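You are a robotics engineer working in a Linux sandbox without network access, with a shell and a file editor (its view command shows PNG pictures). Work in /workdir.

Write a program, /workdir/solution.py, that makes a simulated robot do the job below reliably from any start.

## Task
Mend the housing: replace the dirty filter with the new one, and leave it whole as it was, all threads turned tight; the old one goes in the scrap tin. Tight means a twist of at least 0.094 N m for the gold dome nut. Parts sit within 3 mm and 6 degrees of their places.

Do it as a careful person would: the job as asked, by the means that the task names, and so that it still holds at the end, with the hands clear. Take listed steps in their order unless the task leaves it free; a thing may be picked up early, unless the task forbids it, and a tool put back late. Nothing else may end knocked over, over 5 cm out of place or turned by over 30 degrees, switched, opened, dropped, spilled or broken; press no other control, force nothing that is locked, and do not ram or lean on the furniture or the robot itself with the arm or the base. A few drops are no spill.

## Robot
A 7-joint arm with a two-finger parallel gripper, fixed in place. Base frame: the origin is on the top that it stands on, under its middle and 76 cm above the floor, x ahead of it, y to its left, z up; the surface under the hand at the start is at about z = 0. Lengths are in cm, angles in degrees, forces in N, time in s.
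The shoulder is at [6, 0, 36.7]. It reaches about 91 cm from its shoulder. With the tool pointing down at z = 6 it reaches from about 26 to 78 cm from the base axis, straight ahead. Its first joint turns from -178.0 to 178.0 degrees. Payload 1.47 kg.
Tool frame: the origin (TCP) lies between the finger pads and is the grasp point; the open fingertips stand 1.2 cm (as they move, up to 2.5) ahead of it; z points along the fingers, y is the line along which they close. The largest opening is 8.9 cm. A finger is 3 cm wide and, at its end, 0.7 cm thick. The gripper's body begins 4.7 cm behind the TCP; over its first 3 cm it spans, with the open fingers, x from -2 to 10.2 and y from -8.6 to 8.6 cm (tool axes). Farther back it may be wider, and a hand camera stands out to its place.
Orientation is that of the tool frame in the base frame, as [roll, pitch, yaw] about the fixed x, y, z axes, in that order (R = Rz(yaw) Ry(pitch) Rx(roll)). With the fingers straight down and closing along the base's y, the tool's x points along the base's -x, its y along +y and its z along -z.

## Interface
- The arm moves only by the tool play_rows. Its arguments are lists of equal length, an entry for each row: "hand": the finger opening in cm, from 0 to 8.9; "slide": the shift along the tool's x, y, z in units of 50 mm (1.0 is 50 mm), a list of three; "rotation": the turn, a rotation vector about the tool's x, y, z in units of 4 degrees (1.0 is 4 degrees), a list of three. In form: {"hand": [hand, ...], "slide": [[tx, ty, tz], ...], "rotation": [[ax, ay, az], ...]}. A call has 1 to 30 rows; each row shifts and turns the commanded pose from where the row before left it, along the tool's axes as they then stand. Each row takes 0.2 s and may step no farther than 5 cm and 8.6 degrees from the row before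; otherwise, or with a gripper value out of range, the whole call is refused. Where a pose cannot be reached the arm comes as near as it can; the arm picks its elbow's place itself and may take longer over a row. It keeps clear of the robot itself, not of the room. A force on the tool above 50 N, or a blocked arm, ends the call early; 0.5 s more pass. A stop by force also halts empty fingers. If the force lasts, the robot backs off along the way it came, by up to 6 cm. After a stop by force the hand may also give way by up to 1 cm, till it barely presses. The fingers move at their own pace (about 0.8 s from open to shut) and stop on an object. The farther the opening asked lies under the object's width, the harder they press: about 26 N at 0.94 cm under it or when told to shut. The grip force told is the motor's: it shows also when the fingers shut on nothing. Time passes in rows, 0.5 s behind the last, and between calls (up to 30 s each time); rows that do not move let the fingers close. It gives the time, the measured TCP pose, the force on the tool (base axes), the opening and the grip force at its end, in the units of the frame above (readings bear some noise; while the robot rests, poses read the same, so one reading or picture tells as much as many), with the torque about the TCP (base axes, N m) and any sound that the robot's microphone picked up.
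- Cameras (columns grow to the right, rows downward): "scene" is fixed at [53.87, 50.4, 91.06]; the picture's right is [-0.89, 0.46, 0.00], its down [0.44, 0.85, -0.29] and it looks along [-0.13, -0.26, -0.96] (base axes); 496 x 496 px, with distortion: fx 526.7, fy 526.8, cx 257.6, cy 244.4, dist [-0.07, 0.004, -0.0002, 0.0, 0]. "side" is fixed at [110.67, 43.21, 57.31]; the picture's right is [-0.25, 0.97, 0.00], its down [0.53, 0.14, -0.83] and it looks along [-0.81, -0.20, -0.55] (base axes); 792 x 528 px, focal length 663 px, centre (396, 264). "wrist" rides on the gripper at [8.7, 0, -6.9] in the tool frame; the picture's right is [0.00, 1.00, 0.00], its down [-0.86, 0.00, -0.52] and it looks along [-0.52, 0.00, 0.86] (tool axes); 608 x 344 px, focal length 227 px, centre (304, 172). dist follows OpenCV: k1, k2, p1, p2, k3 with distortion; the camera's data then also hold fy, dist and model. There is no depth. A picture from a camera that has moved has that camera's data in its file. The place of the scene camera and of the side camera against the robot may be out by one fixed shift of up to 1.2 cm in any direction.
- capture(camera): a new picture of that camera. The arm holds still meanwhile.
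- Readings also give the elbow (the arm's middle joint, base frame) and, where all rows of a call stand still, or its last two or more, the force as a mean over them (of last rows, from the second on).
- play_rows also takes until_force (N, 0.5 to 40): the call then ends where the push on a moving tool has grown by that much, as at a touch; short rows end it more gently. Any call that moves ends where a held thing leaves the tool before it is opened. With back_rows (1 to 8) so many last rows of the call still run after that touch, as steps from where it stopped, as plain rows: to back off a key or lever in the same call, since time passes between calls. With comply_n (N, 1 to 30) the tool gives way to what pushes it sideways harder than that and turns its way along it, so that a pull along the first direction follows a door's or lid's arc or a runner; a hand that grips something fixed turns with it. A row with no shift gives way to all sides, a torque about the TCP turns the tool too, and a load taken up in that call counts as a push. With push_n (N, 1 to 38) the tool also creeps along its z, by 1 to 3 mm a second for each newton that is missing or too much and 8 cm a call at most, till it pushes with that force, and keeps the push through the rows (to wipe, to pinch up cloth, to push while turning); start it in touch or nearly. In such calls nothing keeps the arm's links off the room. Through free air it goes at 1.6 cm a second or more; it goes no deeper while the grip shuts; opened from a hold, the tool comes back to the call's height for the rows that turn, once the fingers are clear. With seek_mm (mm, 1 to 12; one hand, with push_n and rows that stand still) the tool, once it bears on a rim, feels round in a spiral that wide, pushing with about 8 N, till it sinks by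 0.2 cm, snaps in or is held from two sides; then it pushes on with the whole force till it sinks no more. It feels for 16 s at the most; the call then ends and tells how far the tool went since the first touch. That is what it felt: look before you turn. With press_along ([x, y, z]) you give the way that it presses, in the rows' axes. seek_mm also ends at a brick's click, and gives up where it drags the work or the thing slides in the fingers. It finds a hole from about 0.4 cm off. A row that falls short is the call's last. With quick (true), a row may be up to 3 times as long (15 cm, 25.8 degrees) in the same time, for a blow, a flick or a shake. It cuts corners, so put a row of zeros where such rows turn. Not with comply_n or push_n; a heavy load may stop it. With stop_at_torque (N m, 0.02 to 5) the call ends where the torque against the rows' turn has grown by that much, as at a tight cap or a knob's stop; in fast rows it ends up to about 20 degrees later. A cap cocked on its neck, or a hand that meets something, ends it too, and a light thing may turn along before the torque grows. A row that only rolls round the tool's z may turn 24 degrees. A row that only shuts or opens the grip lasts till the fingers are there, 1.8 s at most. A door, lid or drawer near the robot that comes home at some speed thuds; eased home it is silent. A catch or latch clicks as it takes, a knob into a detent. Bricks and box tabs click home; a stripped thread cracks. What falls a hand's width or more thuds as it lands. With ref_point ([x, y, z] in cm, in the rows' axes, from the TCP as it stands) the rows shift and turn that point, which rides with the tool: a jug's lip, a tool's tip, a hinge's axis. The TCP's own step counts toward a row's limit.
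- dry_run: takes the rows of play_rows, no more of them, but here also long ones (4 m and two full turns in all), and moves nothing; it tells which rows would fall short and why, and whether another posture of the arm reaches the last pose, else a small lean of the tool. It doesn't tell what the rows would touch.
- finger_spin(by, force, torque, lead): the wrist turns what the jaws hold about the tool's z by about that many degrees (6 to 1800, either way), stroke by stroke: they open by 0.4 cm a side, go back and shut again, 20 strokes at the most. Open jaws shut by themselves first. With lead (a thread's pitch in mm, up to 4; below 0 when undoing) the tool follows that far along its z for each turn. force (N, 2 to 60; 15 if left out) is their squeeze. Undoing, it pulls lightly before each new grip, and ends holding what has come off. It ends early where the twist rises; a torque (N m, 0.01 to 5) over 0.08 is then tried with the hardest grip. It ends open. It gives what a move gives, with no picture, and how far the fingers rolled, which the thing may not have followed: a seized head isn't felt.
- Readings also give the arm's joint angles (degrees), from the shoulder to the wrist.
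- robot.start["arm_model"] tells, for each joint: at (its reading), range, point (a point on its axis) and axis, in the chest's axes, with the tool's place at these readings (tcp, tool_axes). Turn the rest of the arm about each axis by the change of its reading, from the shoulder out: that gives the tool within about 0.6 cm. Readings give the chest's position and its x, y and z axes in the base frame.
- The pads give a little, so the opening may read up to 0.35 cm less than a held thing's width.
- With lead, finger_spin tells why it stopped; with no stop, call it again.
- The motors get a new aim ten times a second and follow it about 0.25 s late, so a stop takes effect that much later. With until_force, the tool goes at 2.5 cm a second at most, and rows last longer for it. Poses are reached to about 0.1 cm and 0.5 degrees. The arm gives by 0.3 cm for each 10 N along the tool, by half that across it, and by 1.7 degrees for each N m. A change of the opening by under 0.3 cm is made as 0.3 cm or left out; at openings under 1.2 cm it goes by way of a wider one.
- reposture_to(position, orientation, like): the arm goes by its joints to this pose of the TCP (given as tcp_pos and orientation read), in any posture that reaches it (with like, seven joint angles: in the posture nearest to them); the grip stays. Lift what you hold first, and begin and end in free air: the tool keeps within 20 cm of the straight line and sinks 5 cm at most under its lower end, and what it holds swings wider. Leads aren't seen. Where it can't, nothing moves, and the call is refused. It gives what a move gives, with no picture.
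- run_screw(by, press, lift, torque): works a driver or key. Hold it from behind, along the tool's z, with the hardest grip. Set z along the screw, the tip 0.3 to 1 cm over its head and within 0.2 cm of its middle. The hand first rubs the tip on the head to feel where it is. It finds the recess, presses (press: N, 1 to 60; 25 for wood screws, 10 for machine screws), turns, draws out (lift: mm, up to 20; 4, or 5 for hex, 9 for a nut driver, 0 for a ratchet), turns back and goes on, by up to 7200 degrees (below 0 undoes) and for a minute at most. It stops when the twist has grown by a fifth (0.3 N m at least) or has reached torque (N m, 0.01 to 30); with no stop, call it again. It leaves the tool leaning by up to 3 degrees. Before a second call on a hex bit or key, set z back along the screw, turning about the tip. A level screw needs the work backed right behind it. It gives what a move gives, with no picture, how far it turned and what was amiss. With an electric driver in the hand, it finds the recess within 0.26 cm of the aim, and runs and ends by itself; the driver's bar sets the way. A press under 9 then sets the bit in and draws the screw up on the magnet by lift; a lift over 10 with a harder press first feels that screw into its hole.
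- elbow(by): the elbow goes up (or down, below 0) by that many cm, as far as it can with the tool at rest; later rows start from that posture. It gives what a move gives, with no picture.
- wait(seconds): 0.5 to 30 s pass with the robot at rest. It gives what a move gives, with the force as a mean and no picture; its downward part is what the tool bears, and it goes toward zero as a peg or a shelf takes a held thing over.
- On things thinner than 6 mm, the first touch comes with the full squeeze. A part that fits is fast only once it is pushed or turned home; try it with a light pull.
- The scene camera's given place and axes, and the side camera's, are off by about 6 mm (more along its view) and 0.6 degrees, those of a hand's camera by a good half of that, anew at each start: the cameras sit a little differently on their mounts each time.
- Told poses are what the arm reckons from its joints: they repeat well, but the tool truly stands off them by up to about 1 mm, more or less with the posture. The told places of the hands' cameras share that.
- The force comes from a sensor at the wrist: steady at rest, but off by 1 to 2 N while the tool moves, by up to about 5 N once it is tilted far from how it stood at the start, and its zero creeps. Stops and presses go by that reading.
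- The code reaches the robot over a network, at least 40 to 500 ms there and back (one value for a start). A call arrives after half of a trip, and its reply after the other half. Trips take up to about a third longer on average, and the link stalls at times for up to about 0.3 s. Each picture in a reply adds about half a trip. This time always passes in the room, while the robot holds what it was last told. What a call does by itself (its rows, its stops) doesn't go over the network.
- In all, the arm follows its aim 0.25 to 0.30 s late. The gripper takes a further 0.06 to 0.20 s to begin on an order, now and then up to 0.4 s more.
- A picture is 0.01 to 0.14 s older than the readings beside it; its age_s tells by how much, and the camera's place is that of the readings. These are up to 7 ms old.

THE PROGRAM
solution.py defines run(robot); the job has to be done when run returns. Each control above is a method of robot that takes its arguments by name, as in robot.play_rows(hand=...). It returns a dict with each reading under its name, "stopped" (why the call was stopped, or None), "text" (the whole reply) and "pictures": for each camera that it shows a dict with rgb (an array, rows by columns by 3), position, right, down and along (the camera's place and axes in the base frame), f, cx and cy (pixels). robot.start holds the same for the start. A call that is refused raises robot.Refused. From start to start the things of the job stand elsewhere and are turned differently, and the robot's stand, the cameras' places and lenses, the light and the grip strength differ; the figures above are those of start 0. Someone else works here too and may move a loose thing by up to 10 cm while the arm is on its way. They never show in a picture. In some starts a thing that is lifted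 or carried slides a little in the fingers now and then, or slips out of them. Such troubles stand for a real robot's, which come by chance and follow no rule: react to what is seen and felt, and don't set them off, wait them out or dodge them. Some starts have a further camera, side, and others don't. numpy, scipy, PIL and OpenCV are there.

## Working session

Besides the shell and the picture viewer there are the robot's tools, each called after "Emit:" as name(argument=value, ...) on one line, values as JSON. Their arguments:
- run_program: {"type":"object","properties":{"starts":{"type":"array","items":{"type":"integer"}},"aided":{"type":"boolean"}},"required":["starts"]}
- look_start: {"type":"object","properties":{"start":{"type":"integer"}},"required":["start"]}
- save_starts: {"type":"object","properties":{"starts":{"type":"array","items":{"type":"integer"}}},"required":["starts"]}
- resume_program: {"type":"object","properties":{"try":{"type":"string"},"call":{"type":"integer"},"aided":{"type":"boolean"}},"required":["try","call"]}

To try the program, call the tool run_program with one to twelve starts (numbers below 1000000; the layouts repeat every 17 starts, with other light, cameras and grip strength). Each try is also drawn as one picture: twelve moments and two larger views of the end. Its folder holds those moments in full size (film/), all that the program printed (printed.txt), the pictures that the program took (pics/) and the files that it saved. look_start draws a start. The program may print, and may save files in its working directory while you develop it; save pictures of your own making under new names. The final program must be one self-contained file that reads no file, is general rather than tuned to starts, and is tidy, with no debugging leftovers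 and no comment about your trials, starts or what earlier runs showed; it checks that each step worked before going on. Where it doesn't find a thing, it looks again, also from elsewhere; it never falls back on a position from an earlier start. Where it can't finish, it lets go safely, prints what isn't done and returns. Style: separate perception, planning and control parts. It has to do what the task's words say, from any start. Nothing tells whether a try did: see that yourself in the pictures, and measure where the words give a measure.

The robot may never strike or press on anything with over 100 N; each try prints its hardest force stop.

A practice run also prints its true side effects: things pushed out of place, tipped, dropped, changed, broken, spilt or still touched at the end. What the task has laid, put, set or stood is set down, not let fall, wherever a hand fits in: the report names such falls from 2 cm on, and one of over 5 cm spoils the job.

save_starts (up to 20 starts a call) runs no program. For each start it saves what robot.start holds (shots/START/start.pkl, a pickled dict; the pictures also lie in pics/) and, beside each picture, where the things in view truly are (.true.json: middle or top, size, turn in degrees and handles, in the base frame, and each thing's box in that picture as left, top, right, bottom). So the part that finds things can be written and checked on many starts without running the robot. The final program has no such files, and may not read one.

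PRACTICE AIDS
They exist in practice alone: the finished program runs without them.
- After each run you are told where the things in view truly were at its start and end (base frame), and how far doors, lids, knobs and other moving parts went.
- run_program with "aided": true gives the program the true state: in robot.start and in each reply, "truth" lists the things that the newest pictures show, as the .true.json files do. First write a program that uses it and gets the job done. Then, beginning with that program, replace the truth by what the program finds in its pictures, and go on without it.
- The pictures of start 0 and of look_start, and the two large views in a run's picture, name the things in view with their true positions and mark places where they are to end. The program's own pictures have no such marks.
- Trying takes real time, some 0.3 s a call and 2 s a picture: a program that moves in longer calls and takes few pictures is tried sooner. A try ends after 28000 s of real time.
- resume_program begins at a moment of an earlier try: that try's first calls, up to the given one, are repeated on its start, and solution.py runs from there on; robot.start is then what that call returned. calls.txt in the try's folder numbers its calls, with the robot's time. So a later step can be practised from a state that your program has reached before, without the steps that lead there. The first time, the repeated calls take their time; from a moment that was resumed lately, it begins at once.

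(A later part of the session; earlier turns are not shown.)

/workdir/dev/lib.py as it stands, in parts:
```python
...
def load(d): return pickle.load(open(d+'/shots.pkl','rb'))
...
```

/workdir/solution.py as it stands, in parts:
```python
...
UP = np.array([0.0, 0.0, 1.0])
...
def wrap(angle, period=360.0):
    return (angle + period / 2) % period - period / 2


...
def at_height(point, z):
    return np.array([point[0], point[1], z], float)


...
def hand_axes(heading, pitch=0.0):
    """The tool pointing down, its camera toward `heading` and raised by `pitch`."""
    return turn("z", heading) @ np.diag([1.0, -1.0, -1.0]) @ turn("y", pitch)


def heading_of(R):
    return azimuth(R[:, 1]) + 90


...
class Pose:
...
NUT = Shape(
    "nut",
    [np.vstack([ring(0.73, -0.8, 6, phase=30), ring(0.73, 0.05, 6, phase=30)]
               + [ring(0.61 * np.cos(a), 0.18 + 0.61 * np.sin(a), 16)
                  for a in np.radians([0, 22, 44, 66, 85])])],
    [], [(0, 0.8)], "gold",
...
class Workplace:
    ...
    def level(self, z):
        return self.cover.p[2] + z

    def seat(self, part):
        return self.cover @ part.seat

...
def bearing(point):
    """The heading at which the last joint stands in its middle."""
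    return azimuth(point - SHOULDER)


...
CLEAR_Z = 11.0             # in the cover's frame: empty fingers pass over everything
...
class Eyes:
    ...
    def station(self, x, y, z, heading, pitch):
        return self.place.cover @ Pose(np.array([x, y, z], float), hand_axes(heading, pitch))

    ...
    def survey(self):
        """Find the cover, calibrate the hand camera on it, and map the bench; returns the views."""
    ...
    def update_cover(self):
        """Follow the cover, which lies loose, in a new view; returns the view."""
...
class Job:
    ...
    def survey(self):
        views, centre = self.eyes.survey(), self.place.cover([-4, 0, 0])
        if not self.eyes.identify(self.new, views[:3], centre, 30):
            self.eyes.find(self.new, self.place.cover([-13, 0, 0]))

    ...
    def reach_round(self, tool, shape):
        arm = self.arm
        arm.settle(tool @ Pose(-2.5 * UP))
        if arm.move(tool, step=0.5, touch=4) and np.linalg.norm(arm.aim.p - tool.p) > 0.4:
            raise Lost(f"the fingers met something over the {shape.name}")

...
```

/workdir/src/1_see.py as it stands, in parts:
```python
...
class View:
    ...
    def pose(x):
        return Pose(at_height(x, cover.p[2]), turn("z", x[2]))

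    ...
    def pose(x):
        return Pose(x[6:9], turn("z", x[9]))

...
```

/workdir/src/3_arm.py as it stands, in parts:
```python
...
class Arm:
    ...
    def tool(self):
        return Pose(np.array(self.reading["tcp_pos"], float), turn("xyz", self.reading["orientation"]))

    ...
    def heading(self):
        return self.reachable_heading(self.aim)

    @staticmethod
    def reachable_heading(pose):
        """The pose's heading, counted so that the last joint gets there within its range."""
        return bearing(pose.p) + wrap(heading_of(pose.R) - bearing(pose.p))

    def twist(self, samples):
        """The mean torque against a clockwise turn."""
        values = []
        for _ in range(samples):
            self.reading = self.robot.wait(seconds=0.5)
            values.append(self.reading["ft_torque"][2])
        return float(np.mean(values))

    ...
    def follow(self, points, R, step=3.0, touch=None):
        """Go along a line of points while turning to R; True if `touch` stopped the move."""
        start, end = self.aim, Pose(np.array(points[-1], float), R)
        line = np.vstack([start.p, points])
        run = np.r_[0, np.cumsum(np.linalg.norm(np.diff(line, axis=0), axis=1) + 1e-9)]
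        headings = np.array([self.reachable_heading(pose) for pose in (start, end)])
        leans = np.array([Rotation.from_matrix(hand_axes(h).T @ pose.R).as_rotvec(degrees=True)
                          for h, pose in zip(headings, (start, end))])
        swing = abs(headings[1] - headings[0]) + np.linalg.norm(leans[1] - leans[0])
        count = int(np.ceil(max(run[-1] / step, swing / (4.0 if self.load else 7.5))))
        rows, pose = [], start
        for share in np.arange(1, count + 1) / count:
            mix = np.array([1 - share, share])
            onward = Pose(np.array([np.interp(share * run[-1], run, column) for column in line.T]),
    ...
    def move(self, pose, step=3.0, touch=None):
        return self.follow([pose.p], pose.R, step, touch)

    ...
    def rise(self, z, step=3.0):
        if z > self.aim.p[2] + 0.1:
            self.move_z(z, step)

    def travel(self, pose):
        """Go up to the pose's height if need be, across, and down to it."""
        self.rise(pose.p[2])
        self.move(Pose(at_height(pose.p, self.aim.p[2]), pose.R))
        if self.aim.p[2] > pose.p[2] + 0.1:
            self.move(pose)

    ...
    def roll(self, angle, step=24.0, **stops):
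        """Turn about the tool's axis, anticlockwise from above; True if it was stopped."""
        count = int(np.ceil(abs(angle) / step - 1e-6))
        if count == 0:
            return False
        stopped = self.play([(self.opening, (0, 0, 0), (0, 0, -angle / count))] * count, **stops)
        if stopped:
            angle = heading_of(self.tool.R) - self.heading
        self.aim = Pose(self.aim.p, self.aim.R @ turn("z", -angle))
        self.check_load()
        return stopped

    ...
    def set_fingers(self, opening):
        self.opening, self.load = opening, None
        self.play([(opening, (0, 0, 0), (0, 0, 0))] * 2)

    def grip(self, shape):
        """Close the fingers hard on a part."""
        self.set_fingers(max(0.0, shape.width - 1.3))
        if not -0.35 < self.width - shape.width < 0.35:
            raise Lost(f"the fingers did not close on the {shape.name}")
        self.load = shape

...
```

Emit:
run_program(starts=[101,102,105,106,107,108,109,110,111,112,113,114], aided=true)

```text
start 101: the program ran to its end; ended at 1136 s after 613 calls; force stops 0; side effects: none; picture: runs/023_start101/film.png
truly, at the start (base frame, cm): new filter middle [27.9, 22.5, 3.2], turned 45.0 degrees; filter housing cap middle [41.2, 19.0, 6.6], turned 180.0 degrees; gold dome nut middle [44.8, 19.0, 8.2], turned 180.0 degrees; gold dome nut middle [37.6, 19.0, 8.2], turned 180.0 degrees; scrap top [64.3, 24.0, 1.6], turned 180.0 degrees; filter leaflet middle [44.0, -4.0, 13.3], turned 180.0 degrees; engine side cover middle [47.4, 19.0, 4.9], turned 180.0 degrees; filter parts board middle [44.0, 20.0, 0.7], turned 180.0 degrees; main bearing ring middle [47.6, -28.2, 12.6], turned to 0.0 degrees (shut 0.0, open 360.0);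 scrap tin middle [64.3, 24.0, 2.7], turned 180.0 degrees; crankshaft middle [47.6, -28.2, 12.3], turned 180.0 degrees; connecting rod middle [43.9, -29.1, 9.1], turned to 0.0 degrees (shut 0.0, open 360.0)
truly, at the end (base frame, cm): new filter middle [41.2, 19.0, 5.0], turned -11.0 degrees; filter housing cap middle [41.2, 18.9, 6.6], turned -180.0 degrees; gold dome nut middle [44.8, 18.9, 8.2], turned 35.0 degrees; gold dome nut middle [37.6, 18.9, 8.2], turned 23.0 degrees; dirty filter middle [63.9, 24.0, 3.6], turned -180.0 degrees; scrap top [64.3, 24.0, 1.6], turned 180.0 degrees; engine side cover middle [47.4, 18.9, 4.9], turned 180.0 degrees; filter parts board middle [44.0, 20.0, 0.7], turned 180.0 degrees; filter leaflet middle [44.0, -4.0, 13.3], turned 180.0 degrees; scrap tin middle [64.3, 24.0, 2.7], turned 180.0 degrees
truly, parts that move: main bearing ring turns from 0 (shut) to 360 (open) degrees: 0 at the start, 0 to 0 on the way, 0 at the end; connecting rod turns from 0 (shut) to 360 (open) degrees: 0 at the start, 0 to 0 on the way, 0 at the end
Beginning again, as the new filter has shifted in the fingers.
Beginning again, as the nut has shifted in the fingers.
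The nut is tightened with 0.088 N m.
The nut is tightened with 0.105 N m.
Stopped, as the fingers could only give a nut 0.088 N m. Not done: see that the housing is whole and tight.

start 102: the program ran to its end; ended at 992 s after 585 calls; force stops 0; side effects: none; picture: runs/023_start102/film.png
truly, at the start (base frame, cm): new filter middle [28.4, 26.1, 3.2], turned -165.0 degrees; filter housing cap middle [41.2, 19.0, 6.6], turned 180.0 degrees; gold dome nut middle [44.8, 19.0, 8.2], turned -180.0 degrees; gold dome nut middle [37.6, 19.0, 8.2], turned -180.0 degrees; scrap top [64.3, 24.0, 1.6], turned 180.0 degrees; filter parts board middle [44.0, 20.0, 0.7], turned 180.0 degrees; engine side cover middle [47.4, 19.0, 4.9], turned -180.0 degrees
truly, at the end (base frame, cm): new filter middle [40.8, 18.8, 5.0], turned 146.0 degrees; filter housing cap middle [40.8, 18.8, 6.6], turned -179.0 degrees; gold dome nut middle [44.4, 18.8, 8.2], turned 35.0 degrees; gold dome nut middle [37.2, 18.7, 8.2], turned 9.0 degrees; dirty filter middle [64.0, 24.3, 3.6], turned 180.0 degrees; scrap top [64.3, 24.0, 1.6], turned 180.0 degrees; engine side cover middle [47.0, 18.9, 4.9], turned -179.0 degrees; filter parts board middle [44.0, 20.0, 0.7], turned 180.0 degrees; filter leaflet middle [44.0, -4.0, 13.3], turned -180.0 degrees; scrap tin middle [64.3, 24.0, 2.7], turned 180.0 degrees
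truly, parts that move: main bearing ring turns from 0 (shut) to 360 (open) degrees: 0 at the start, 0 to 0 on the way, 0 at the end
Beginning again, as the cap slipped out of the fingers.
The nut is tightened with 0.137 N m.
The nut is tightened with 0.133 N m.
Done: the new filter is in, the nuts are tight and the dirty filter is in the tin.

start 105: the program ran to its end; ended at 866 s after 502 calls; force stops 0; side effects: none; picture: runs/023_start105/film.png
truly, at the start (base frame, cm): new filter middle [24.6, 17.7, 3.2], turned 47.0 degrees; filter housing cap middle [41.2, 19.0, 6.6], turned 180.0 degrees; gold dome nut middle [44.8, 19.0, 8.2], turned 180.0 degrees; gold dome nut middle [37.6, 19.0, 8.2], turned 180.0 degrees; scrap top [64.3, 24.0, 1.6], turned 180.0 degrees
truly, at the end (base frame, cm): new filter middle [41.3, 19.3, 5.0], turned 11.0 degrees; filter housing cap middle [41.4, 19.3, 6.6], turned 179.0 degrees; gold dome nut middle [45.0, 19.2, 8.2], turned -7.0 degrees; gold dome nut middle [37.8, 19.3, 8.2], turned -7.0 degrees; dirty filter middle [63.9, 24.2, 3.6], turned 179.0 degrees; scrap top [64.4, 24.0, 1.6], turned 180.0 degrees; engine side cover middle [47.6, 19.2, 4.9], turned 179.0 degrees; filter parts board middle [44.1, 20.0, 0.7], turned 180.0 degrees; filter leaflet middle [44.0, -4.0, 13.3], turned 180.0 degrees; scrap tin middle [64.4, 24.0, 2.7], turned 180.0 degrees
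truly, parts that move: lower bearing ring turns from 0 (shut) to 360 (open) degrees: 0 at the start, 0 to 0 on the way, 0 at the end
The nut is tightened with 0.145 N m.
The nut is tightened with 0.136 N m.
Done: the new filter is in, the nuts are tight and the dirty filter is in the tin.

start 106: the program ran to its end; ended at 1736 s after 1103 calls; force stops 0; side effects: none; picture: runs/023_start106/film.png
truly, at the start (base frame, cm): new filter middle [33.0, 25.4, 3.2], turned -91.0 degrees; filter housing cap middle [41.2, 19.0, 6.6], turned 180.0 degrees; gold dome nut middle [44.8, 19.0, 8.2], turned -180.0 degrees; gold dome nut middle [37.6, 19.0, 8.2], turned -180.0 degrees; scrap top [64.3, 24.0, 1.6], turned 180.0 degrees; engine side cover middle [47.4, 19.0, 4.9], turned -180.0 degrees; filter parts board middle [44.0, 20.0, 0.7], turned 180.0 degrees; filter leaflet middle [44.0, -4.0, 13.3], turned -180.0 degrees; scrap tin middle [64.3, 24.0, 2.7], turned 180.0 degrees
truly, at the end (base frame, cm): new filter middle [40.5, 18.4, 5.0], turned -124.0 degrees; filter housing cap middle [40.6, 18.4, 6.6], turned -177.0 degrees; gold dome nut middle [44.2, 18.5, 8.2], turned 36.0 degrees; gold dome nut middle [37.0, 18.3, 8.2], turned 19.0 degrees; dirty filter middle [64.0, 24.1, 3.6], turned -180.0 degrees; scrap top [64.4, 24.0, 1.6], turned 180.0 degrees; engine side cover middle [46.8, 18.6, 4.9], turned -178.0 degrees; filter parts board middle [44.1, 20.0, 0.7], turned 180.0 degrees; filter leaflet middle [44.0, -4.0, 13.3], turned -180.0 degrees; scrap tin middle [64.4, 24.0, 2.7], turned 180.0 degrees
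truly, parts that move: main bearing ring turns from 0 (shut) to 360 (open) degrees: 0 at the start, 0 to 0 on the way, 0 at the end
Beginning again, as the nut has shifted in the fingers.
The nut is tightened with 0.125 N m.
The nut is tightened with 0.145 N m.
Done: the new filter is in, the nuts are tight and the dirty filter is in the tin.

start 107: the program ran to its end; ended at 951 s after 521 calls; force stops 0; side effects: none; picture: runs/023_start107/film.png
truly, at the start (base frame, cm): new filter middle [31.2, 11.2, 3.2], turned 100.0 degrees; filter housing cap middle [41.2, 19.0, 6.6], turned 180.0 degrees; gold dome nut middle [44.8, 19.0, 8.2], turned 180.0 degrees; gold dome nut middle [37.6, 19.0, 8.2], turned 180.0 degrees; scrap top [64.3, 24.0, 1.6], turned 180.0 degrees; main bearing ring middle [47.6, -28.2, 12.6], turned to 0.0 degrees (shut 0.0, open 360.0); crankshaft middle [47.6, -28.2, 12.3], turned 180.0 degrees; connecting rod middle [43.9, -29.1, 9.1], turned to 0.0 degrees (shut 0.0, open 360.0); filter leaflet middle [44.0, -4.0, 13.3], turned 180.0 degrees; lower bearing ring middle [47.6, -28.2, 5.6], turned to 0.0 degrees (shut 0.0, open 360.0); flywheel rotor middle [47.6, -28.2, 2.6], turned 180.0 degrees; clutch bolt middle [41.4, -38.1, 4.4], turned -170.0 degrees; clutch bolt middle [37.8, -38.7, 4.4], turned -170.0 degrees; lifter bearing ring middle [39.9, -40.2, 4.7], turned to 0.0 degrees (shut 0.0, open 360.0); clutch lifter plate middle [39.8, -40.2, 4.7], turned -170.0 degrees; worn clutch spring middle [41.4, -38.1, 2.9], turned -170.0 degrees
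truly, at the end (base frame, cm): new filter middle [41.1, 18.9, 5.0], turned 72.0 degrees; filter housing cap middle [41.0, 18.9, 6.6], turned 180.0 degrees; gold dome nut middle [44.7, 18.9, 8.2], turned 154.0 degrees; gold dome nut middle [37.5, 18.8, 8.2], turned 4.0 degrees; dirty filter middle [64.0, 24.1, 3.6], turned 180.0 degrees; scrap top [64.5, 24.0, 1.6], turned 180.0 degrees; engine side cover middle [47.3, 18.9, 4.9], turned -180.0 degrees; filter parts board middle [44.2, 20.0, 0.7], turned 180.0 degrees; filter leaflet middle [44.0, -4.0, 13.3], turned 180.0 degrees; scrap tin middle [64.5, 24.0, 2.7], turned 180.0 degrees
truly, parts that move: main bearing ring turns from 0 (shut) to 360 (open) degrees: 0 at the start, 0 to 0 on the way, 0 at the end; connecting rod turns from 0 (shut) to 360 (open) degrees: 0 at the start, 0 to 0 on the way, 0 at the end; lower bearing ring turns from 0 (shut) to 360 (open) degrees: 0 at the start, 0 to 0 on the way, 0 at the end; lifter bearing ring turns from 0 (shut) to 360 (open) degrees: 0 at the start, 0 to 0 on the way, 0 at the end
Beginning again, as the cap has shifted in the fingers.
The nut is tightened with 0.145 N m.
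The nut is tightened with 0.132 N m.
Done: the new filter is in, the nuts are tight and the dirty filter is in the tin.

start 108: the program ran to its end; ended at 932 s after 512 calls; force stops 0; side effects: none; picture: runs/023_start108/film.png
truly, at the start (base frame, cm): new filter middle [24.2, 18.9, 3.2], turned -135.0 degrees; filter housing cap middle [41.2, 19.0, 6.6], turned 180.0 degrees; gold dome nut middle [44.8, 19.0, 8.2], turned 180.0 degrees; gold dome nut middle [37.6, 19.0, 8.2], turned 180.0 degrees; scrap top [64.3, 24.0, 1.6], turned 180.0 degrees; filter parts board middle [44.0, 20.0, 0.7], turned 180.0 degrees; engine side cover middle [47.4, 19.0, 4.9], turned 180.0 degrees
truly, at the end (base frame, cm): new filter middle [41.2, 18.7, 5.0], turned 172.0 degrees; filter housing cap middle [41.2, 18.7, 6.6], turned -179.0 degrees; gold dome nut middle [44.8, 18.8, 8.2], turned -60.0 degrees; gold dome nut middle [37.6, 18.6, 8.2], turned -2.0 degrees; dirty filter middle [64.0, 23.9, 3.6], turned -180.0 degrees; scrap top [64.3, 24.0, 1.6], turned 180.0 degrees; engine side cover middle [47.5, 18.8, 4.9], turned -179.0 degrees; filter parts board middle [44.0, 20.0, 0.7], turned 180.0 degrees; filter leaflet middle [44.0, -4.0, 13.3], turned 180.0 degrees; scrap tin middle [64.3, 24.0, 2.7], turned 180.0 degrees
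The nut is tightened with 0.133 N m.
The nut is tightened with 0.123 N m.
Done: the new filter is in, the nuts are tight and the dirty filter is in the tin.

start 109: the program ran to its end; ended at 992 s after 632 calls; force stops 0; side effects: none; picture: runs/023_start109/film.png
truly, at the start (base frame, cm): new filter middle [32.4, 10.4, 3.2], turned -13.0 degrees; filter housing cap middle [41.2, 19.0, 6.6], turned 180.0 degrees; gold dome nut middle [44.8, 19.0, 8.2], turned 180.0 degrees; gold dome nut middle [37.6, 19.0, 8.2], turned 180.0 degrees; scrap top [64.3, 24.0, 1.6], turned 180.0 degrees; main bearing ring middle [47.6, -28.2, 12.6], turned to 0.0 degrees (shut 0.0, open 360.0); crankshaft middle [47.6, -28.2, 12.3], turned 180.0 degrees; connecting rod middle [43.9, -29.1, 9.1], turned to 0.0 degrees (shut 0.0, open 360.0); lower bearing ring middle [47.6, -28.2, 5.6], turned to 0.0 degrees (shut 0.0, open 360.0); filter leaflet middle [40.6, -3.7, 13.3], turned 179.0 degrees; flywheel rotor middle [47.6, -28.2, 2.6], turned 180.0 degrees; cylinder head middle [64.3, -26.7, 4.6], turned 177.0 degrees; clutch bolt middle [41.4, -38.1, 4.4], turned -170.0 degrees; clutch bolt middle [37.8, -38.7, 4.4], turned -170.0 degrees; worn clutch spring middle [41.4, -38.1, 2.9], turned -170.0 degrees; lifter bearing ring middle [39.9, -40.2, 4.7], turned to 0.0 degrees (shut 0.0, open 360.0)
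truly, at the end (base frame, cm): new filter middle [41.3, 19.3, 5.0], turned -20.0 degrees; filter housing cap middle [41.2, 19.2, 6.6], turned 179.0 degrees; gold dome nut middle [44.8, 19.2, 8.2], turned 32.0 degrees; gold dome nut middle [37.6, 19.3, 8.2], turned 148.0 degrees; dirty filter middle [63.9, 24.2, 3.6], turned 180.0 degrees; scrap top [64.4, 24.0, 1.6], turned 180.0 degrees; engine side cover middle [47.5, 19.2, 4.9], turned 179.0 degrees; filter parts board middle [44.1, 20.0, 0.7], turned 180.0 degrees; filter leaflet middle [40.6, -3.7, 13.3], turned 179.0 degrees; scrap tin middle [64.4, 24.0, 2.7], turned 180.0 degrees
truly, parts that move: main bearing ring turns from 0 (shut) to 360 (open) degrees: 0 at the start, 0 to 0 on the way, 0 at the end; connecting rod turns from 0 (shut) to 360 (open) degrees: 0 at the start, 0 to 0 on the way, 0 at the end; lower bearing ring turns from 0 (shut) to 360 (open) degrees: 0 at the start, 0 to 0 on the way, 0 at the end; lifter bearing ring turns from 0 (shut) to 360 (open) degrees: 0 at the start, 0 to 0 on the way, 0 at the end
Beginning again, as the new filter is not where it was.
The nut is tightened with 0.148 N m.
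The nut is tightened with 0.133 N m.
Done: the new filter is in, the nuts are tight and the dirty filter is in the tin.

start 110: the program ran to its end; ended at 913 s after 483 calls; force stops 0; side effects: none; picture: runs/023_start110/film.png
truly, at the start (base frame, cm): new filter middle [24.6, 20.3, 3.2], turned 134.0 degrees; filter housing cap middle [41.2, 19.0, 6.6], turned 180.0 degrees; gold dome nut middle [44.8, 19.0, 8.2], turned 180.0 degrees; gold dome nut middle [37.6, 19.0, 8.2], turned 180.0 degrees; scrap top [64.3, 24.0, 1.6], turned 180.0 degrees; filter leaflet middle [44.0, -4.0, 13.3], turned 180.0 degrees; engine side cover middle [47.4, 19.0, 4.9], turned 180.0 degrees; filter parts board middle [44.0, 20.0, 0.7], turned 180.0 degrees; scrap tin middle [64.3, 24.0, 2.7], turned 180.0 degrees; main bearing ring middle [47.6, -28.2, 12.6], turned to 0.0 degrees (shut 0.0, open 360.0)
truly, at the end (base frame, cm): new filter middle [40.8, 18.5, 5.0], turned 89.0 degrees; filter housing cap middle [40.9, 18.5, 6.6], turned -178.0 degrees; gold dome nut middle [44.4, 18.6, 8.2], turned 156.0 degrees; gold dome nut middle [37.3, 18.4, 8.2], turned -18.0 degrees; dirty filter middle [64.0, 24.3, 3.6], turned -179.0 degrees; scrap top [64.4, 24.0, 1.6], turned 180.0 degrees; engine side cover middle [47.1, 18.7, 4.9], turned -178.0 degrees; filter parts board middle [44.0, 20.0, 0.7], turned 180.0 degrees; filter leaflet middle [44.0, -4.0, 13.3], turned 180.0 degrees; scrap tin middle [64.4, 24.0, 2.7], turned 180.0 degrees
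truly, parts that move: main bearing ring turns from 0 (shut) to 360 (open) degrees: 0 at the start, 0 to 0 on the way, 0 at the end
The nut is tightened with 0.133 N m.
The nut is tightened with 0.133 N m.
Done: the new filter is in, the nuts are tight and the dirty filter is in the tin.

start 111: the program ran to its end; ended at 7 s after 3 calls; force stops 0; side effects: filter leaflet is still touched; picture: runs/023_start111/film.png
truly, at the start (base frame, cm): new filter middle [27.5, 16.1, 3.2], turned 118.0 degrees; filter housing cap middle [41.2, 19.0, 6.6], turned 180.0 degrees; gold dome nut middle [44.8, 19.0, 8.2], turned 180.0 degrees; gold dome nut middle [37.6, 19.0, 8.2], turned 180.0 degrees; scrap top [64.3, 24.0, 1.6], turned 180.0 degrees; filter leaflet middle [43.3, -3.7, 13.3], turned -179.0 degrees; main bearing ring middle [47.6, -28.2, 12.6], turned to 0.0 degrees (shut 0.0, open 360.0); crankshaft middle [47.6, -28.2, 12.3], turned 180.0 degrees; connecting rod middle [43.9, -29.1, 9.1], turned to 0.0 degrees (shut 0.0, open 360.0); engine side cover middle [47.4, 19.0, 4.9], turned 180.0 degrees; filter parts board middle [44.0, 20.0, 0.7], turned 180.0 degrees; lower bearing ring middle [47.6, -28.2, 5.6], turned to 0.0 degrees (shut 0.0, open 360.0); flywheel rotor middle [47.6, -28.2, 2.6], turned 180.0 degrees
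truly, at the end (base frame, cm): new filter middle [27.5, 16.1, 3.2], turned 118.0 degrees; filter housing cap middle [41.2, 19.0, 6.6], turned 180.0 degrees; gold dome nut middle [44.8, 19.0, 8.2], turned 180.0 degrees; gold dome nut middle [37.6, 19.0, 8.2], turned 180.0 degrees; scrap top [64.3, 24.0, 1.6], turned 180.0 degrees; filter leaflet middle [43.4, 1.2, 14.7], turned 180.0 degrees; engine side cover middle [47.4, 19.0, 4.9], turned 180.0 degrees; filter parts board middle [44.0, 20.0, 0.7], turned 180.0 degrees; main bearing ring middle [47.6, -28.2, 12.6], turned to 0.0 degrees (shut 0.0, open 360.0); crankshaft middle [47.6, -28.2, 12.3], turned 180.0 degrees; scrap tin middle [64.3, 24.0, 2.7], turned 180.0 degrees
truly, parts that move: main bearing ring turns from 0 (shut) to 360 (open) degrees: 0 at the start, 0 to 0 on the way, 0 at the end; connecting rod turns from 0 (shut) to 360 (open) degrees: 0 at the start, 0 to 0 on the way, 0 at the end; lower bearing ring turns from 0 (shut) to 360 (open) degrees: 0 at the start, 0 to 0 on the way, 0 at the end
Stopped, as the arm fell short (out of reach). Not done: find the housing, the tin and the new filter; take off the first nut; take off the second nut; take off the cap; put the dirty filter in the tin; put in the new filter; put on the cap; screw on the second nut; screw on the first nut; see that the housing is whole and tight.

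start 112: the program ran to its end; ended at 920 s after 505 calls; force stops 0; side effects: none; picture: runs/023_start112/film.png
truly, at the start (base frame, cm): new filter middle [34.6, 9.6, 3.2], turned -133.0 degrees; filter housing cap middle [46.2, 4.0, 6.6], turned 180.0 degrees; gold dome nut middle [49.8, 4.0, 8.2], turned 180.0 degrees; gold dome nut middle [42.6, 4.0, 8.2], turned 180.0 degrees; scrap top [69.3, 9.0, 1.6], turned 180.0 degrees; engine side cover middle [52.4, 4.0, 4.9], turned 180.0 degrees; filter leaflet middle [46.7, -18.8, 13.3], turned 179.0 degrees; filter parts board middle [49.0, 5.0, 0.7], turned 180.0 degrees; scrap tin middle [69.3, 9.0, 2.7], turned 180.0 degrees
truly, at the end (base frame, cm): new filter middle [46.4, 3.8, 5.0], turned -145.0 degrees; filter housing cap middle [46.5, 3.7, 6.6], turned -179.0 degrees; gold dome nut middle [50.1, 3.9, 8.2], turned -168.0 degrees; gold dome nut middle [42.9, 3.7, 8.2], turned 143.0 degrees; dirty filter middle [69.0, 9.3, 3.6], turned 180.0 degrees; scrap top [69.5, 9.0, 1.6], turned 180.0 degrees; engine side cover middle [52.7, 4.0, 4.9], turned -178.0 degrees; filter parts board middle [49.2, 5.0, 0.7], turned 180.0 degrees; filter leaflet middle [46.7, -18.8, 13.3], turned 179.0 degrees; scrap tin middle [69.5, 9.0, 2.7], turned 180.0 degrees
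truly, parts that move: main bearing ring turns from 0 (shut) to 360 (open) degrees: 0 at the start, 0 to 0 on the way, 0 at the end
The nut is tightened with 0.094 N m.
The nut is tightened with 0.129 N m.
Done: the new filter is in, the nuts are tight and the dirty filter is in the tin.

start 113: the program ran to its end; ended at 921 s after 504 calls; force stops 0; side effects: none; picture: runs/023_start113/film.png
truly, at the start (base frame, cm): new filter middle [29.3, 24.4, 3.2], turned 106.0 degrees; filter housing cap middle [41.2, 19.0, 6.6], turned 180.0 degrees; gold dome nut middle [44.8, 19.0, 8.2], turned 180.0 degrees; gold dome nut middle [37.6, 19.0, 8.2], turned 180.0 degrees; scrap top [64.3, 24.0, 1.6], turned 180.0 degrees; filter leaflet middle [46.0, -3.2, 13.3], turned -180.0 degrees; engine side cover middle [47.4, 19.0, 4.9], turned 180.0 degrees; filter parts board middle [44.0, 20.0, 0.7], turned 180.0 degrees; scrap tin middle [64.3, 24.0, 2.7], turned 180.0 degrees; main bearing ring middle [47.6, -28.2, 12.6], turned to 0.0 degrees (shut 0.0, open 360.0); crankshaft middle [47.6, -28.2, 12.3], turned 180.0 degrees
truly, at the end (base frame, cm): new filter middle [41.2, 19.0, 5.0], turned 61.0 degrees; filter housing cap middle [41.2, 19.0, 6.6], turned 179.0 degrees; gold dome nut middle [44.8, 19.0, 8.2], turned 33.0 degrees; gold dome nut middle [37.6, 19.0, 8.2], turned 20.0 degrees; dirty filter middle [63.9, 24.1, 3.6], turned 180.0 degrees; scrap top [64.4, 24.0, 1.6], turned 180.0 degrees; engine side cover middle [47.4, 18.9, 4.9], turned 180.0 degrees; filter parts board middle [44.1, 20.0, 0.7], turned 180.0 degrees; filter leaflet middle [46.0, -3.2, 13.3], turned -180.0 degrees; scrap tin middle [64.4, 24.0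, 2.7], turned 180.0 degrees
truly, parts that move: main bearing ring turns from 0 (shut) to 360 (open) degrees: 0 at the start, 0 to 0 on the way, 0 at the end
The nut is tightened with 0.130 N m.
The nut is tightened with 0.134 N m.
Done: the new filter is in, the nuts are tight and the dirty filter is in the tin.

start 114: the program ran to its end; ended at 621 s after 369 calls; force stops 0; side effects: none; picture: runs/023_start114/film.png
truly, at the start (base frame, cm): new filter middle [35.0, 31.8, 3.2], turned 7.0 degrees; filter housing cap middle [51.2, 29.0, 6.6], turned 180.0 degrees; gold dome nut middle [54.8, 29.0, 8.2], turned 180.0 degrees; gold dome nut middle [47.6, 29.0, 8.2], turned 180.0 degrees; scrap top [74.3, 34.0, 1.6], turned 180.0 degrees; main bearing ring middle [57.6, -18.2, 12.6], turned to 0.0 degrees (shut 0.0, open 360.0); connecting rod middle [53.9, -19.1, 9.1], turned to 0.0 degrees (shut 0.0, open 360.0); crankshaft middle [57.6, -18.2, 12.3], turned 180.0 degrees; filter leaflet middle [52.8, 6.8, 13.3], turned 179.0 degrees; flywheel rotor middle [57.6, -18.2, 2.6], turned 180.0 degrees; clutch bolt middle [47.8, -28.7, 4.4], turned -170.0 degrees; clutch bolt middle [51.4, -28.1, 4.4], turned -170.0 degrees; lifter bearing ring middle [49.9, -30.2, 4.7], turned to 0.0 degrees (shut 0.0, open 360.0); clutch lifter plate middle [49.8, -30.2, 4.7], turned -170.0 degrees; worn clutch spring middle [47.8, -28.7, 2.9], turned -170.0 degrees; worn clutch spring middle [51.4, -28.1, 2.9], turned -170.0 degrees
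truly, at the end (base frame, cm): new filter middle [35.0, 31.8, 3.2], turned 7.0 degrees; filter housing cap middle [40.9, 23.4, 2.0], turned -150.0 degrees; gold dome nut middle [52.6, 37.7, 2.1], turned 91.0 degrees; gold dome nut middle [43.5, 31.2, 2.0], turned 60.0 degrees; dirty filter middle [72.2, 24.8, 3.2], turned 102.0 degrees; scrap top [74.3, 33.9, 1.6], turned 180.0 degrees; scrap tin middle [74.3, 33.9, 2.7], turned 180.0 degrees; engine side cover middle [57.3, 28.8, 4.9], turned -179.0 degrees; filter parts board middle [54.0, 30.0, 0.7], turned 180.0 degrees; filter leaflet middle [52.8, 6.8, 13.3], turned 179.0 degrees
truly, parts that move: main bearing ring turns from 0 (shut) to 360 (open) degrees: 0 at the start, 0 to 0 on the way, 0 at the end; connecting rod turns from 0 (shut) to 360 (open) degrees: 0 at the start, 0 to 0 on the way, 0 at the end; lifter bearing ring turns from 0 (shut) to 360 (open) degrees: 0 at the start, 0 to 0 on the way, 0 at the end
Beginning again, as the arm fell short (out of reach).
Beginning again, as the arm fell short (out of reach).
Beginning again, as the arm fell short (out of reach).
Beginning again, as the arm fell short (out of reach).
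Beginning again, as the arm fell short (out of reach).
Beginning again, as the arm fell short (out of reach).
Beginning again, as the arm fell short (out of reach).
Beginning again, as the arm fell short (out of reach).
Stopped, as the dirty filter is not in its place after 8 attempts. Not done: put the dirty filter in the tin; put in the new filter; put on the cap; screw on the second nut; screw on the first nut; see that the housing is whole and tight.
```

```bash
cd /workdir; ls -l --time-style=full-iso runs/023*/log.txt | awk '{print $7,$9}'
```

```text
16:31:52.005691050 runs/023_start101/log.txt
16:28:49.333699253 runs/023_start102/log.txt
16:24:39.457710475 runs/023_start105/log.txt
16:59:54.661615483 runs/023_start106/log.txt
16:26:24.785705745 runs/023_start107/log.txt
16:27:07.273703837 runs/023_start108/log.txt
16:31:23.765692318 runs/023_start109/log.txt
16:25:39.601707774 runs/023_start110/log.txt
15:55:51.446495482 runs/023_start111/log.txt
16:25:47.665707412 runs/023_start112/log.txt
16:25:49.481707330 runs/023_start113/log.txt
16:13:14.345741243 runs/023_start114/log.txt
```

```bash
cd /workdir && cat runs/023_start111/log.txt | cut -c1-420; python3 - <<'E'
import pickle,glob
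for f in sorted(glob.glob('shots/*/start.pkl'),key=lambda f:int(f.split('/')[1])):
    s=pickle.load(open(f,'rb')); print(f.split('/')[1],s['tcp_pos'],s['orientation'],s['joint angles'],s['elbow'])
print(s['arm_model'])
E
```

```text
1 play find_cover>travel>rise>move_z>move>follow 2.5 [40.55, -1.06, 36.07] [-179.9, 0.2, 179.9] F [-0.1, -0.1, -0.1] T 0.01 w 8.88 J [76, -56, -54, 132, -43, 89, -141] 
2 play survey>survey>find_cover>travel>move>follow 5.6 [42.4, 4.98, 35.94] [-179.9, 0.1, -105.1] F [0.0, -0.2, 0.0] T -0.01 w 8.88 J [146, -114, -27, 122, -80, 155, -175] out of reach, approached as far as the arm can: row 11 (row 11: the arm would meet the robot's body; short by 0.5 cm and 5.0 degrees)
3 play back_off>set_fingers 6.8 [42.38, 5.01, 36.03] [-179.8, 0.0, -105.2] F [-0.1, -0.1, -0.1] T 0.0 w 8.88 J [146, -114, -27, 122, -80, 155, -175] 
mount [0. 0. 0. 0. 0. 0.]
0 [46.35, -0.19, 28.05] [-179.9, 0.1, -180.0] [78.6, -34.2, -71.2, 133.1, -36.3, 64.3, -151.5] [7.92, -15.81, 61.89]
1 [28.36, 24.4, 30.75] [-180.0, 0.0, -180.0] [39.8, -26.4, 7.0, 145.2, 3.6, 61.0, -135.6] [-0.79, -4.8, 65.29]
2 [38.89, 17.35, 33.53] [180.0, 0.1, 179.9] [57.2, -21.5, -26.3, 134.7, -10.4, 65.1, -143.1] [4.48, -6.62, 65.71]
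3 [44.95, -11.16, 31.28] [-180.0, 0.0, -180.0] [-104.5, -53.5, 69.4, 127.4, 49.4, 82.2, 124.1] [16.41, 20.51, 55.6]
4 [36.98, 15.06, 29.81] [180.0, 0.0, -180.0] [57.9, -26.1, -29.5, 143.7, -14.5, 60.2, -141.7] [3.49, -8.81, 65.01]
5 [45.48, -8.51, 30.08] [-180.0, 0.1, 180.0] [-100.8, -54.2, 70.6, 128.8, 50.8, 81.0, 127.2] [15.1, 21.4, 55.29]
6 [40.12, 13.98, 29.52] [180.0, 0.0, -180.0] [71.8, -25.3, -45.7, 139.4, -20.6, 60.5, -140.6] [6.71, -9.9, 64.8]
7 [47.43, 24.57, 31.49] [-179.9, 0.1, -180.0] [15.8, 3.0, 15.2, 115.6, -1.0, 61.5, -148.5] [12.0, 3.1, 65.7]
8 [45.83, 27.42, 31.57] [-180.0, 0.1, 180.0] [23.6, 3.3, 11.2, 115.0, -0.8, 61.7, -144.9] [11.9, 3.69, 65.69]
9 [46.07, 4.06, 29.37] [-179.9, 0.0, 180.0] [85.0, -36.4, -69.7, 131.5, -37.1, 67.8, -144.4] [9.49, -16.29, 61.4]
10 [38.25, -26.77, 34.96] [180.0, 0.0, 179.9] [-46.8, -10.5, 6.7, 124.4, 1.3, 66.1, 139.3] [6.31, 0.59, 66.5]
11 [45.82, -7.08, 32.85] [180.0, 0.1, -179.9] [-98.3, -53.3, 67.4, 125.9, 48.2, 84.1, 130.3] [13.99, 21.31, 55.79]
12 [52.59, 9.06, 26.42] [-180.0, 0.0, 179.9] [-65.6, 38.0, 87.7, 119.0, -42.2, 66.3, -138.3] [18.29, -14.41, 59.69]
13 [44.65, -12.11, 28.53] [-179.9, -0.1, -179.8] [-106.0, -53.0, 72.9, 130.0, 51.2, 78.0, 122.2] [17.0, 20.2, 55.61]
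14 [45.22, 10.04, 33.51] [180.0, 0.1, 179.9] [93.2, -38.3, -65.3, 126.7, -35.7, 74.8, -135.8] [11.71, -16.1, 61.1]
15 [26.84, 31.21, 27.79] [-179.9, -0.1, -180.0] [48.2, -14.7, 7.8, 140.6, 2.5, 54.1, -125.7] [3.9, -1.31, 66.4]
16 [43.8, 30.51, 33.4] [180.0, 0.0, -180.0] [32.0, 2.9, 7.1, 112.4, -0.4, 64.8, -140.8] [11.31, 4.09, 65.7]
{'at': [32.01, 2.89, 7.06, 112.41, -0.42, 64.75, -140.79], 'range': [[-175.0, 175.0], [-116.0, 118.0], [-175.0, 175.0], [-3.0, 181.0], [-175.0, 175.0], [-95.0, 178.0], [-175.0, 175.0]], 'point': [[6.0, 0.0, 0.0], [6.0, 0.0, 0.0], [7.25, 0.78, 29.27], [11.32, 4.09, 29.0], [37.91, 25.72, 21.39], [37.91, 25.72, 21.39], [43.8, 30.52, 11.68]], 'axis': [[0.0, 0.0, 1.0], [-0.53, 0.848, 0.0], [0.0427, 0.0267, 0.9987], [-0.6301, 0.7765, 0.0062], [0.7005, 0.5718, -0.427], [-0.6325, 0.7746, -0.0004], [-0.0001, -0.0006, -1.0]], 'slides': [False, False, False, False, False, False, False], 'tcp': [43.79, 30.51, -3.3], 'tool_axes': [[-1.0, -0.0005, 0.0001], [-0.0005, 1.0, -0.0006], [-0.0001, -0.0006, -1.0]]}
```

View /workdir/runs/023_start111/film.png

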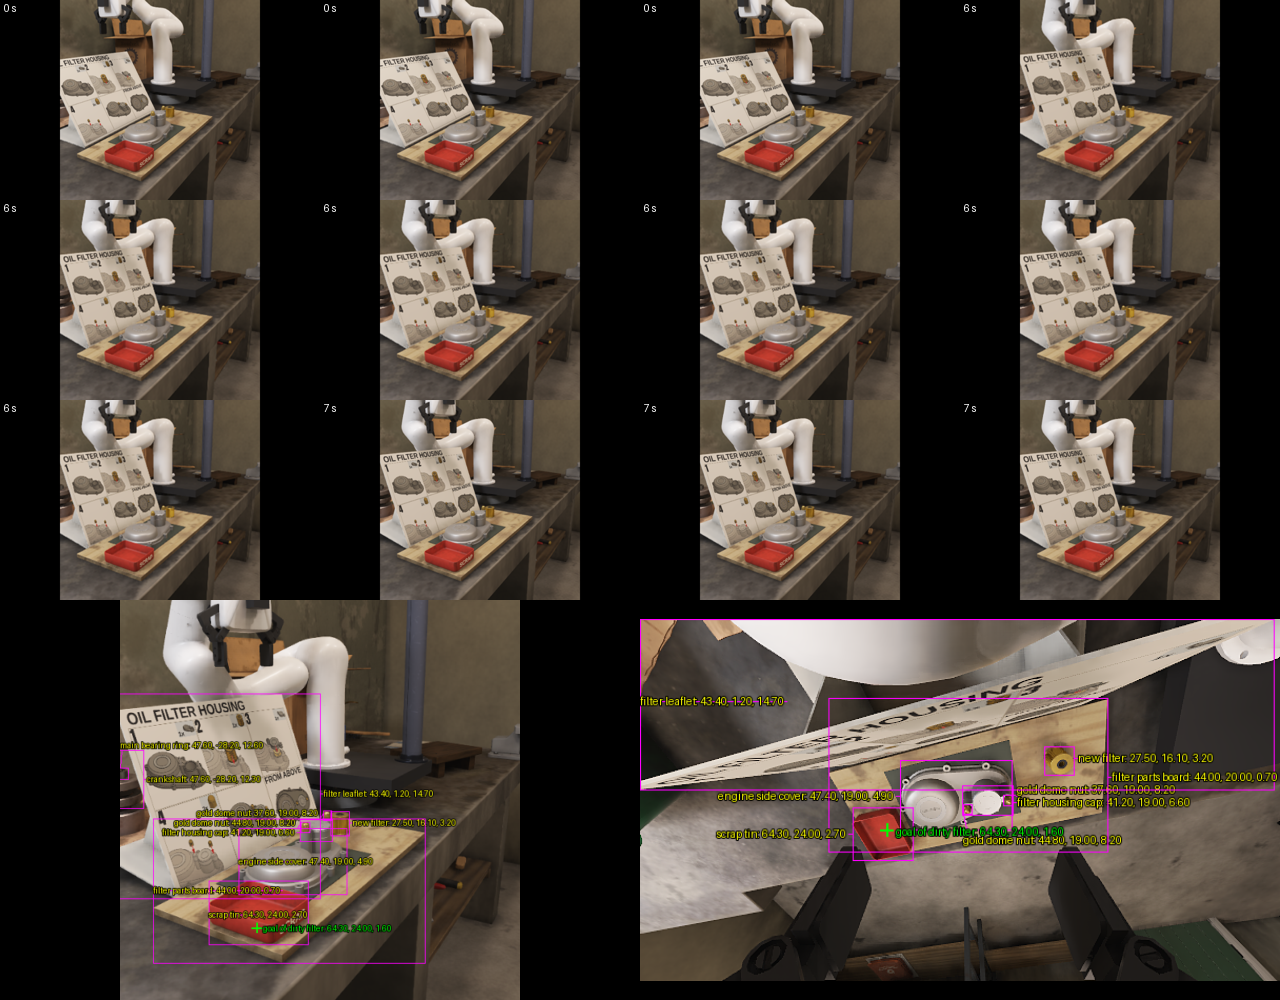

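```bash
cd /workdir && cat > dev/lg.sh <<'E'
# usage: lg.sh run 'sed range' [width]
sed -n "$2" /workdir/runs/$1/log.txt | awk '{ if ($2!="PIC" && $1+0>0) $3=substr($3,length($3)-30); print }' | sed -E 's/\[-?1(79|80)\.[0-9], -?0\.[0-9], /[/; s/the commanded pose.*//; s/ \; cover.*//' | cut -c1-${3:-170}
E
grep -n "out of reach" runs/023_start114/log.txt | head -2 | cut -c1-400; grep -n -E "tighten" runs/023_start101/log.txt | awk '{print $1}' | sed -n '1p;$p'; for s in 101 112; do echo $s; grep -E "tighten|run_down" runs/023_start$s/log.txt | python3 -c "
import sys,re
o=[]
for l in sys.stdin:
    m=re.search(r'\] \[[^,]*, [^,]*, ([^]]*)\].* T (\S+) w (\S+)',l)
    if 'run_down>roll' in l: o.append('\nRUN %s T%s w%s %s'%(*m.groups(),'STOP' if 'stopped' in l else ''))
    elif 'roll' in l: o.append('\n  %s (%s) w%s:'%m.groups())
    else: o.append(m.group(2))
print(re.sub(r'(\nRUN [^S\n]*)+\nRUN','\nRUN',' '.join(o)))"; done
```

```text
256:223 play discard>transfer>scrap>carry>follow 377.0 [72.09, 29.79, 10.19] [-179.8, 0.0, 1.0] F [0.0, 0.5, -0.3] T 0.0 w 3.8 J [23, 81, 6, 23, -6, 75, 24] out of reach, approached as far as the arm can: row 11 (row 11: the arm is stretched; short by 0.6 cm and 0.0 degrees)
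282:242 play discard>transfer>scrap>carry>follow 408.9 [72.64, 28.34, 10.17] [179.9, 0.1, 18.4] F [-0.3, 0.2, -0.7] T 0.0 w 3.77 J [22, 82, 8, 21, -9, 77, 6] out of reach, approached as far as the arm can: row 8 (row 8: the arm is stretched; short by 1.0 cm and 2.0 degrees)
497:403
702:602
101

RUN -93.4 T-0.02 w1.32 STOP 
  -97.0 (0.06) w1.32: 0.04 0.04 0.04 
  -100.8 (0.11) w1.32: 0.05 0.04 0.03 
  -105.1 (0.1) w1.32: 0.05 0.03 0.08 
  -108.7 (0.17) w1.32: 0.09 0.11 0.06 
  -110.8 (0.17) w1.32: 0.07 0.11 0.08 
  -112.7 (0.14) w1.32: 0.08 0.08 0.08 
  -116.7 (0.19) w1.36: 0.09 0.13 0.08 
  -118.8 (0.18) w1.36: 0.11 0.09 0.09 
  -120.9 (0.18) w1.4: 0.1 0.08 0.11 
  -122.8 (0.13) w1.4: 0.13 0.07 0.08 
  -124.7 (0.18) w1.4: 0.08 0.1 0.09 
  -126.8 (0.15) w1.44: 0.09 0.05 0.05 
  -131.1 (0.13) w1.44: 0.06 0.05 0.09 
  -134.8 (0.13) w1.48: 0.08 0.08 0.04 
RUN 95.3 T0.0 w1.27 STOP 
  91.5 (0.02) w1.27: 0.01 0.01 0.01 
  87.4 (0.02) w1.27: 0.01 0.01 0.01 
  83.5 (0.0) w1.27: 0.02 0.02 0.01 
  79.5 (0.03) w1.27: 0.02 0.02 0.02 
  75.4 (0.03) w1.27: 0.02 0.0 0.02 
  71.4 (0.01) w1.27: 0.01 0.01 0.0 
RUN 131.7 T-0.02 w1.27 STOP 
  128.0 (0.06) w1.32: 0.04 0.04 0.04 
  124.0 (0.12) w1.32: 0.04 0.02 0.05 
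  119.9 (0.12) w1.32: 0.04 0.07 0.07 
  116.1 (0.17) w1.32: 0.09 0.08 0.1 
  114.3 (0.15) w1.32: 0.13 0.1 0.1 
  112.3 (0.15) w1.32: 0.12 0.1 0.11 
  110.3 (0.14) w1.36: 0.13 0.12 0.1 
  108.2 (0.2) w1.36: 0.1 0.13 0.11 
  106.3 (0.14) w1.4: 0.1 0.11 0.1 
  104.2 (0.14) w1.4: 0.12 0.09 0.1
112

RUN 116.8 T-0.08 w1.27 STOP 
  113.1 (0.05) w1.32: 0.01 0.01 0.0 
  109.4 (0.09) w1.32: 0.02 0.01 0.02 
  105.1 (0.09) w1.32: 0.07 0.02 0.01 
  101.3 (0.14) w1.32: 0.07 0.05 0.08 
  99.5 (0.13) w1.36: 0.11 0.08 0.09 
  97.4 (0.14) w1.36: 0.11 0.04 0.06 
  95.3 (0.16) w1.36: 0.04 0.03 0.09 
  91.4 (0.14) w1.4: 0.06 0.06 0.03 
RUN -105.3 T-0.06 w1.27 STOP 
  -109.0 (0.05) w1.27: 0.01 0.01 0.0 
  -112.8 (0.04) w1.32: 0.03 0.02 0.02 
  -116.8 (0.09) w1.32: 0.02 0.02 0.03 
  -120.8 (0.06) w1.32: 0.03 0.04 0.01 
  -124.7 (0.11) w1.32: 0.05 0.07 0.04 
  -126.6 (0.2) w1.32: 0.06 0.07 0.04 
  -128.5 (0.16) w1.32: 0.14 0.1 0.12 
  -130.6 (0.16) w1.36: 0.09 0.13 0.09 
  -132.7 (0.16) w1.36: 0.11 0.05 0.07 
  -134.6 (0.09) w1.4: 0.03 0.05 0.07
```

```bash
cd /workdir && python3 - <<'E'
def sub(fn, a, b):
    s=open(fn).read(); assert s.count(a)==1,(fn,a,s.count(a)); open(fn,'w').write(s.replace(a,b))
A='src/3_arm.py'
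sub(A,'''        return self.reachable_heading(self.aim)

    @staticmethod
    def reachable_heading(pose):
        """The pose's heading, counted so that the last joint gets there within its range."""
        return bearing(pose.p) + wrap(heading_of(pose.R) - bearing(pose.p))
''','''        """The hand's heading, counted the way that the last joint is wound."""
        wound = bearing(self.aim.p) - self.reading["joint angles"][6]
        return wound + wrap(heading_of(self.aim.R) - wound)
''')
sub(A,'np.array([self.reachable_heading(pose) for pose in (start, end)])','np.array([self.heading, bearing(end.p) + wrap(heading_of(R) - bearing(end.p))])')
sub(A,'''        if stopped:
            angle = heading_of(self.tool.R) - self.heading
''','''        if stopped:
            angle = heading_of(self.tool.R) - heading_of(self.aim.R)
''')
E
cat > dev/e22.py <<'E'

def run(robot):
    job=Job(robot); arm,eyes,place=job.arm,job.eyes,job.place
    f=open('log.txt','w')
    def say(*a): print(*a,file=f,flush=True)
    eyes.survey()
    def yaw(x):
        s=robot.capture(camera='wrist'); n=[t for t in s['truth'] if 'nut' in t['name']]; c=[t for t in s['truth'] if 'cap' in t['name']]
        t=min(n,key=lambda t:abs(t['centre'][0]-x)); return int(wrap(t['yaw']-(c[0]['yaw'] if c else 180)))
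    def go(nut):
        arm.set_fingers(NUT.opening); arm.travel(eyes.station(nut.seat.p[0],0,CLEAR_Z,0,0)); eyes.update_cover()
        arm.travel(Pose(at_height(place.seat(nut).p,arm.aim.p[2]),hand_axes(place.cover.yaw+30)))
        job.reach_round(Pose(place.seat(nut).p+NUT.hang*UP,hand_axes(place.cover.yaw+30)),NUT)
        idle=arm.twist(6); arm.grip(NUT); say('idle',round(idle,3),'w',arm.width,'g',arm.reading['grasp_force']); return idle
    def step(a,idle,x,n=4):
        arm.roll(a); t0=arm.reading['ft_torque'][2]-idle; tw=arm.twist(n)-idle
        say(f'{a:+} h{arm.heading-30-place.cover.yaw:.0f} nut{yaw(x)} {t0:.2f} {tw:.3f} w{arm.width}')
    nut=job.nuts[1]; x=place.seat(nut).p[0]; idle=go(nut)
    for i in range(9): step(3,idle,x,2)
    step(-9,idle,x,2)
    for i in range(24):
        step(-2.5,idle,x)
        if arm.width>1.39: break
    say('pump')
    for i in range(5):
        for k in range(3):
            arm.roll(8); w=arm.width; arm.roll(-8)
        say(f'nut{yaw(x)}',w,arm.reading['ft_torque'][2],round(arm.twist(3)-idle,3),arm.width)
    arm.set_fingers(NUT.opening); say('open',yaw(x)); arm.rise(place.level(CLEAR_Z))
    nut=job.nuts[0]; x=place.seat(nut).p[0]; idle=go(nut)
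    arm.roll(60,step=8); say('undone',yaw(x))
    r=robot.finger_spin(by=120,force=40,torque=0.15,lead=1.25); arm.reading=r; arm.aim=arm.tool
    say(r['text'].split('\n')[-3:],r['orientation']); y=yaw(x); say('spin',y)
    arm.load=None; arm.set_fingers(NUT.opening); arm.move(Pose(place.seat(nut).p+NUT.hang*UP,hand_axes(place.cover.yaw+30+y))); arm.grip(NUT); say('regrip',yaw(x),arm.width)
    for i in range(6):
        for k in range(4): arm.roll(-24,step=12,stop_at_torque=0.05)
        say(f'burst h{arm.heading-30-place.cover.yaw:.0f} nut{yaw(x)}',arm.width)
        if arm.width>1.39: break
    arm.set_fingers(NUT.opening); say('open',yaw(x)); arm.rise(place.level(CLEAR_Z))
E
cat src/*.py dev/e22.py > solution.py
```

```text
(no output)
```

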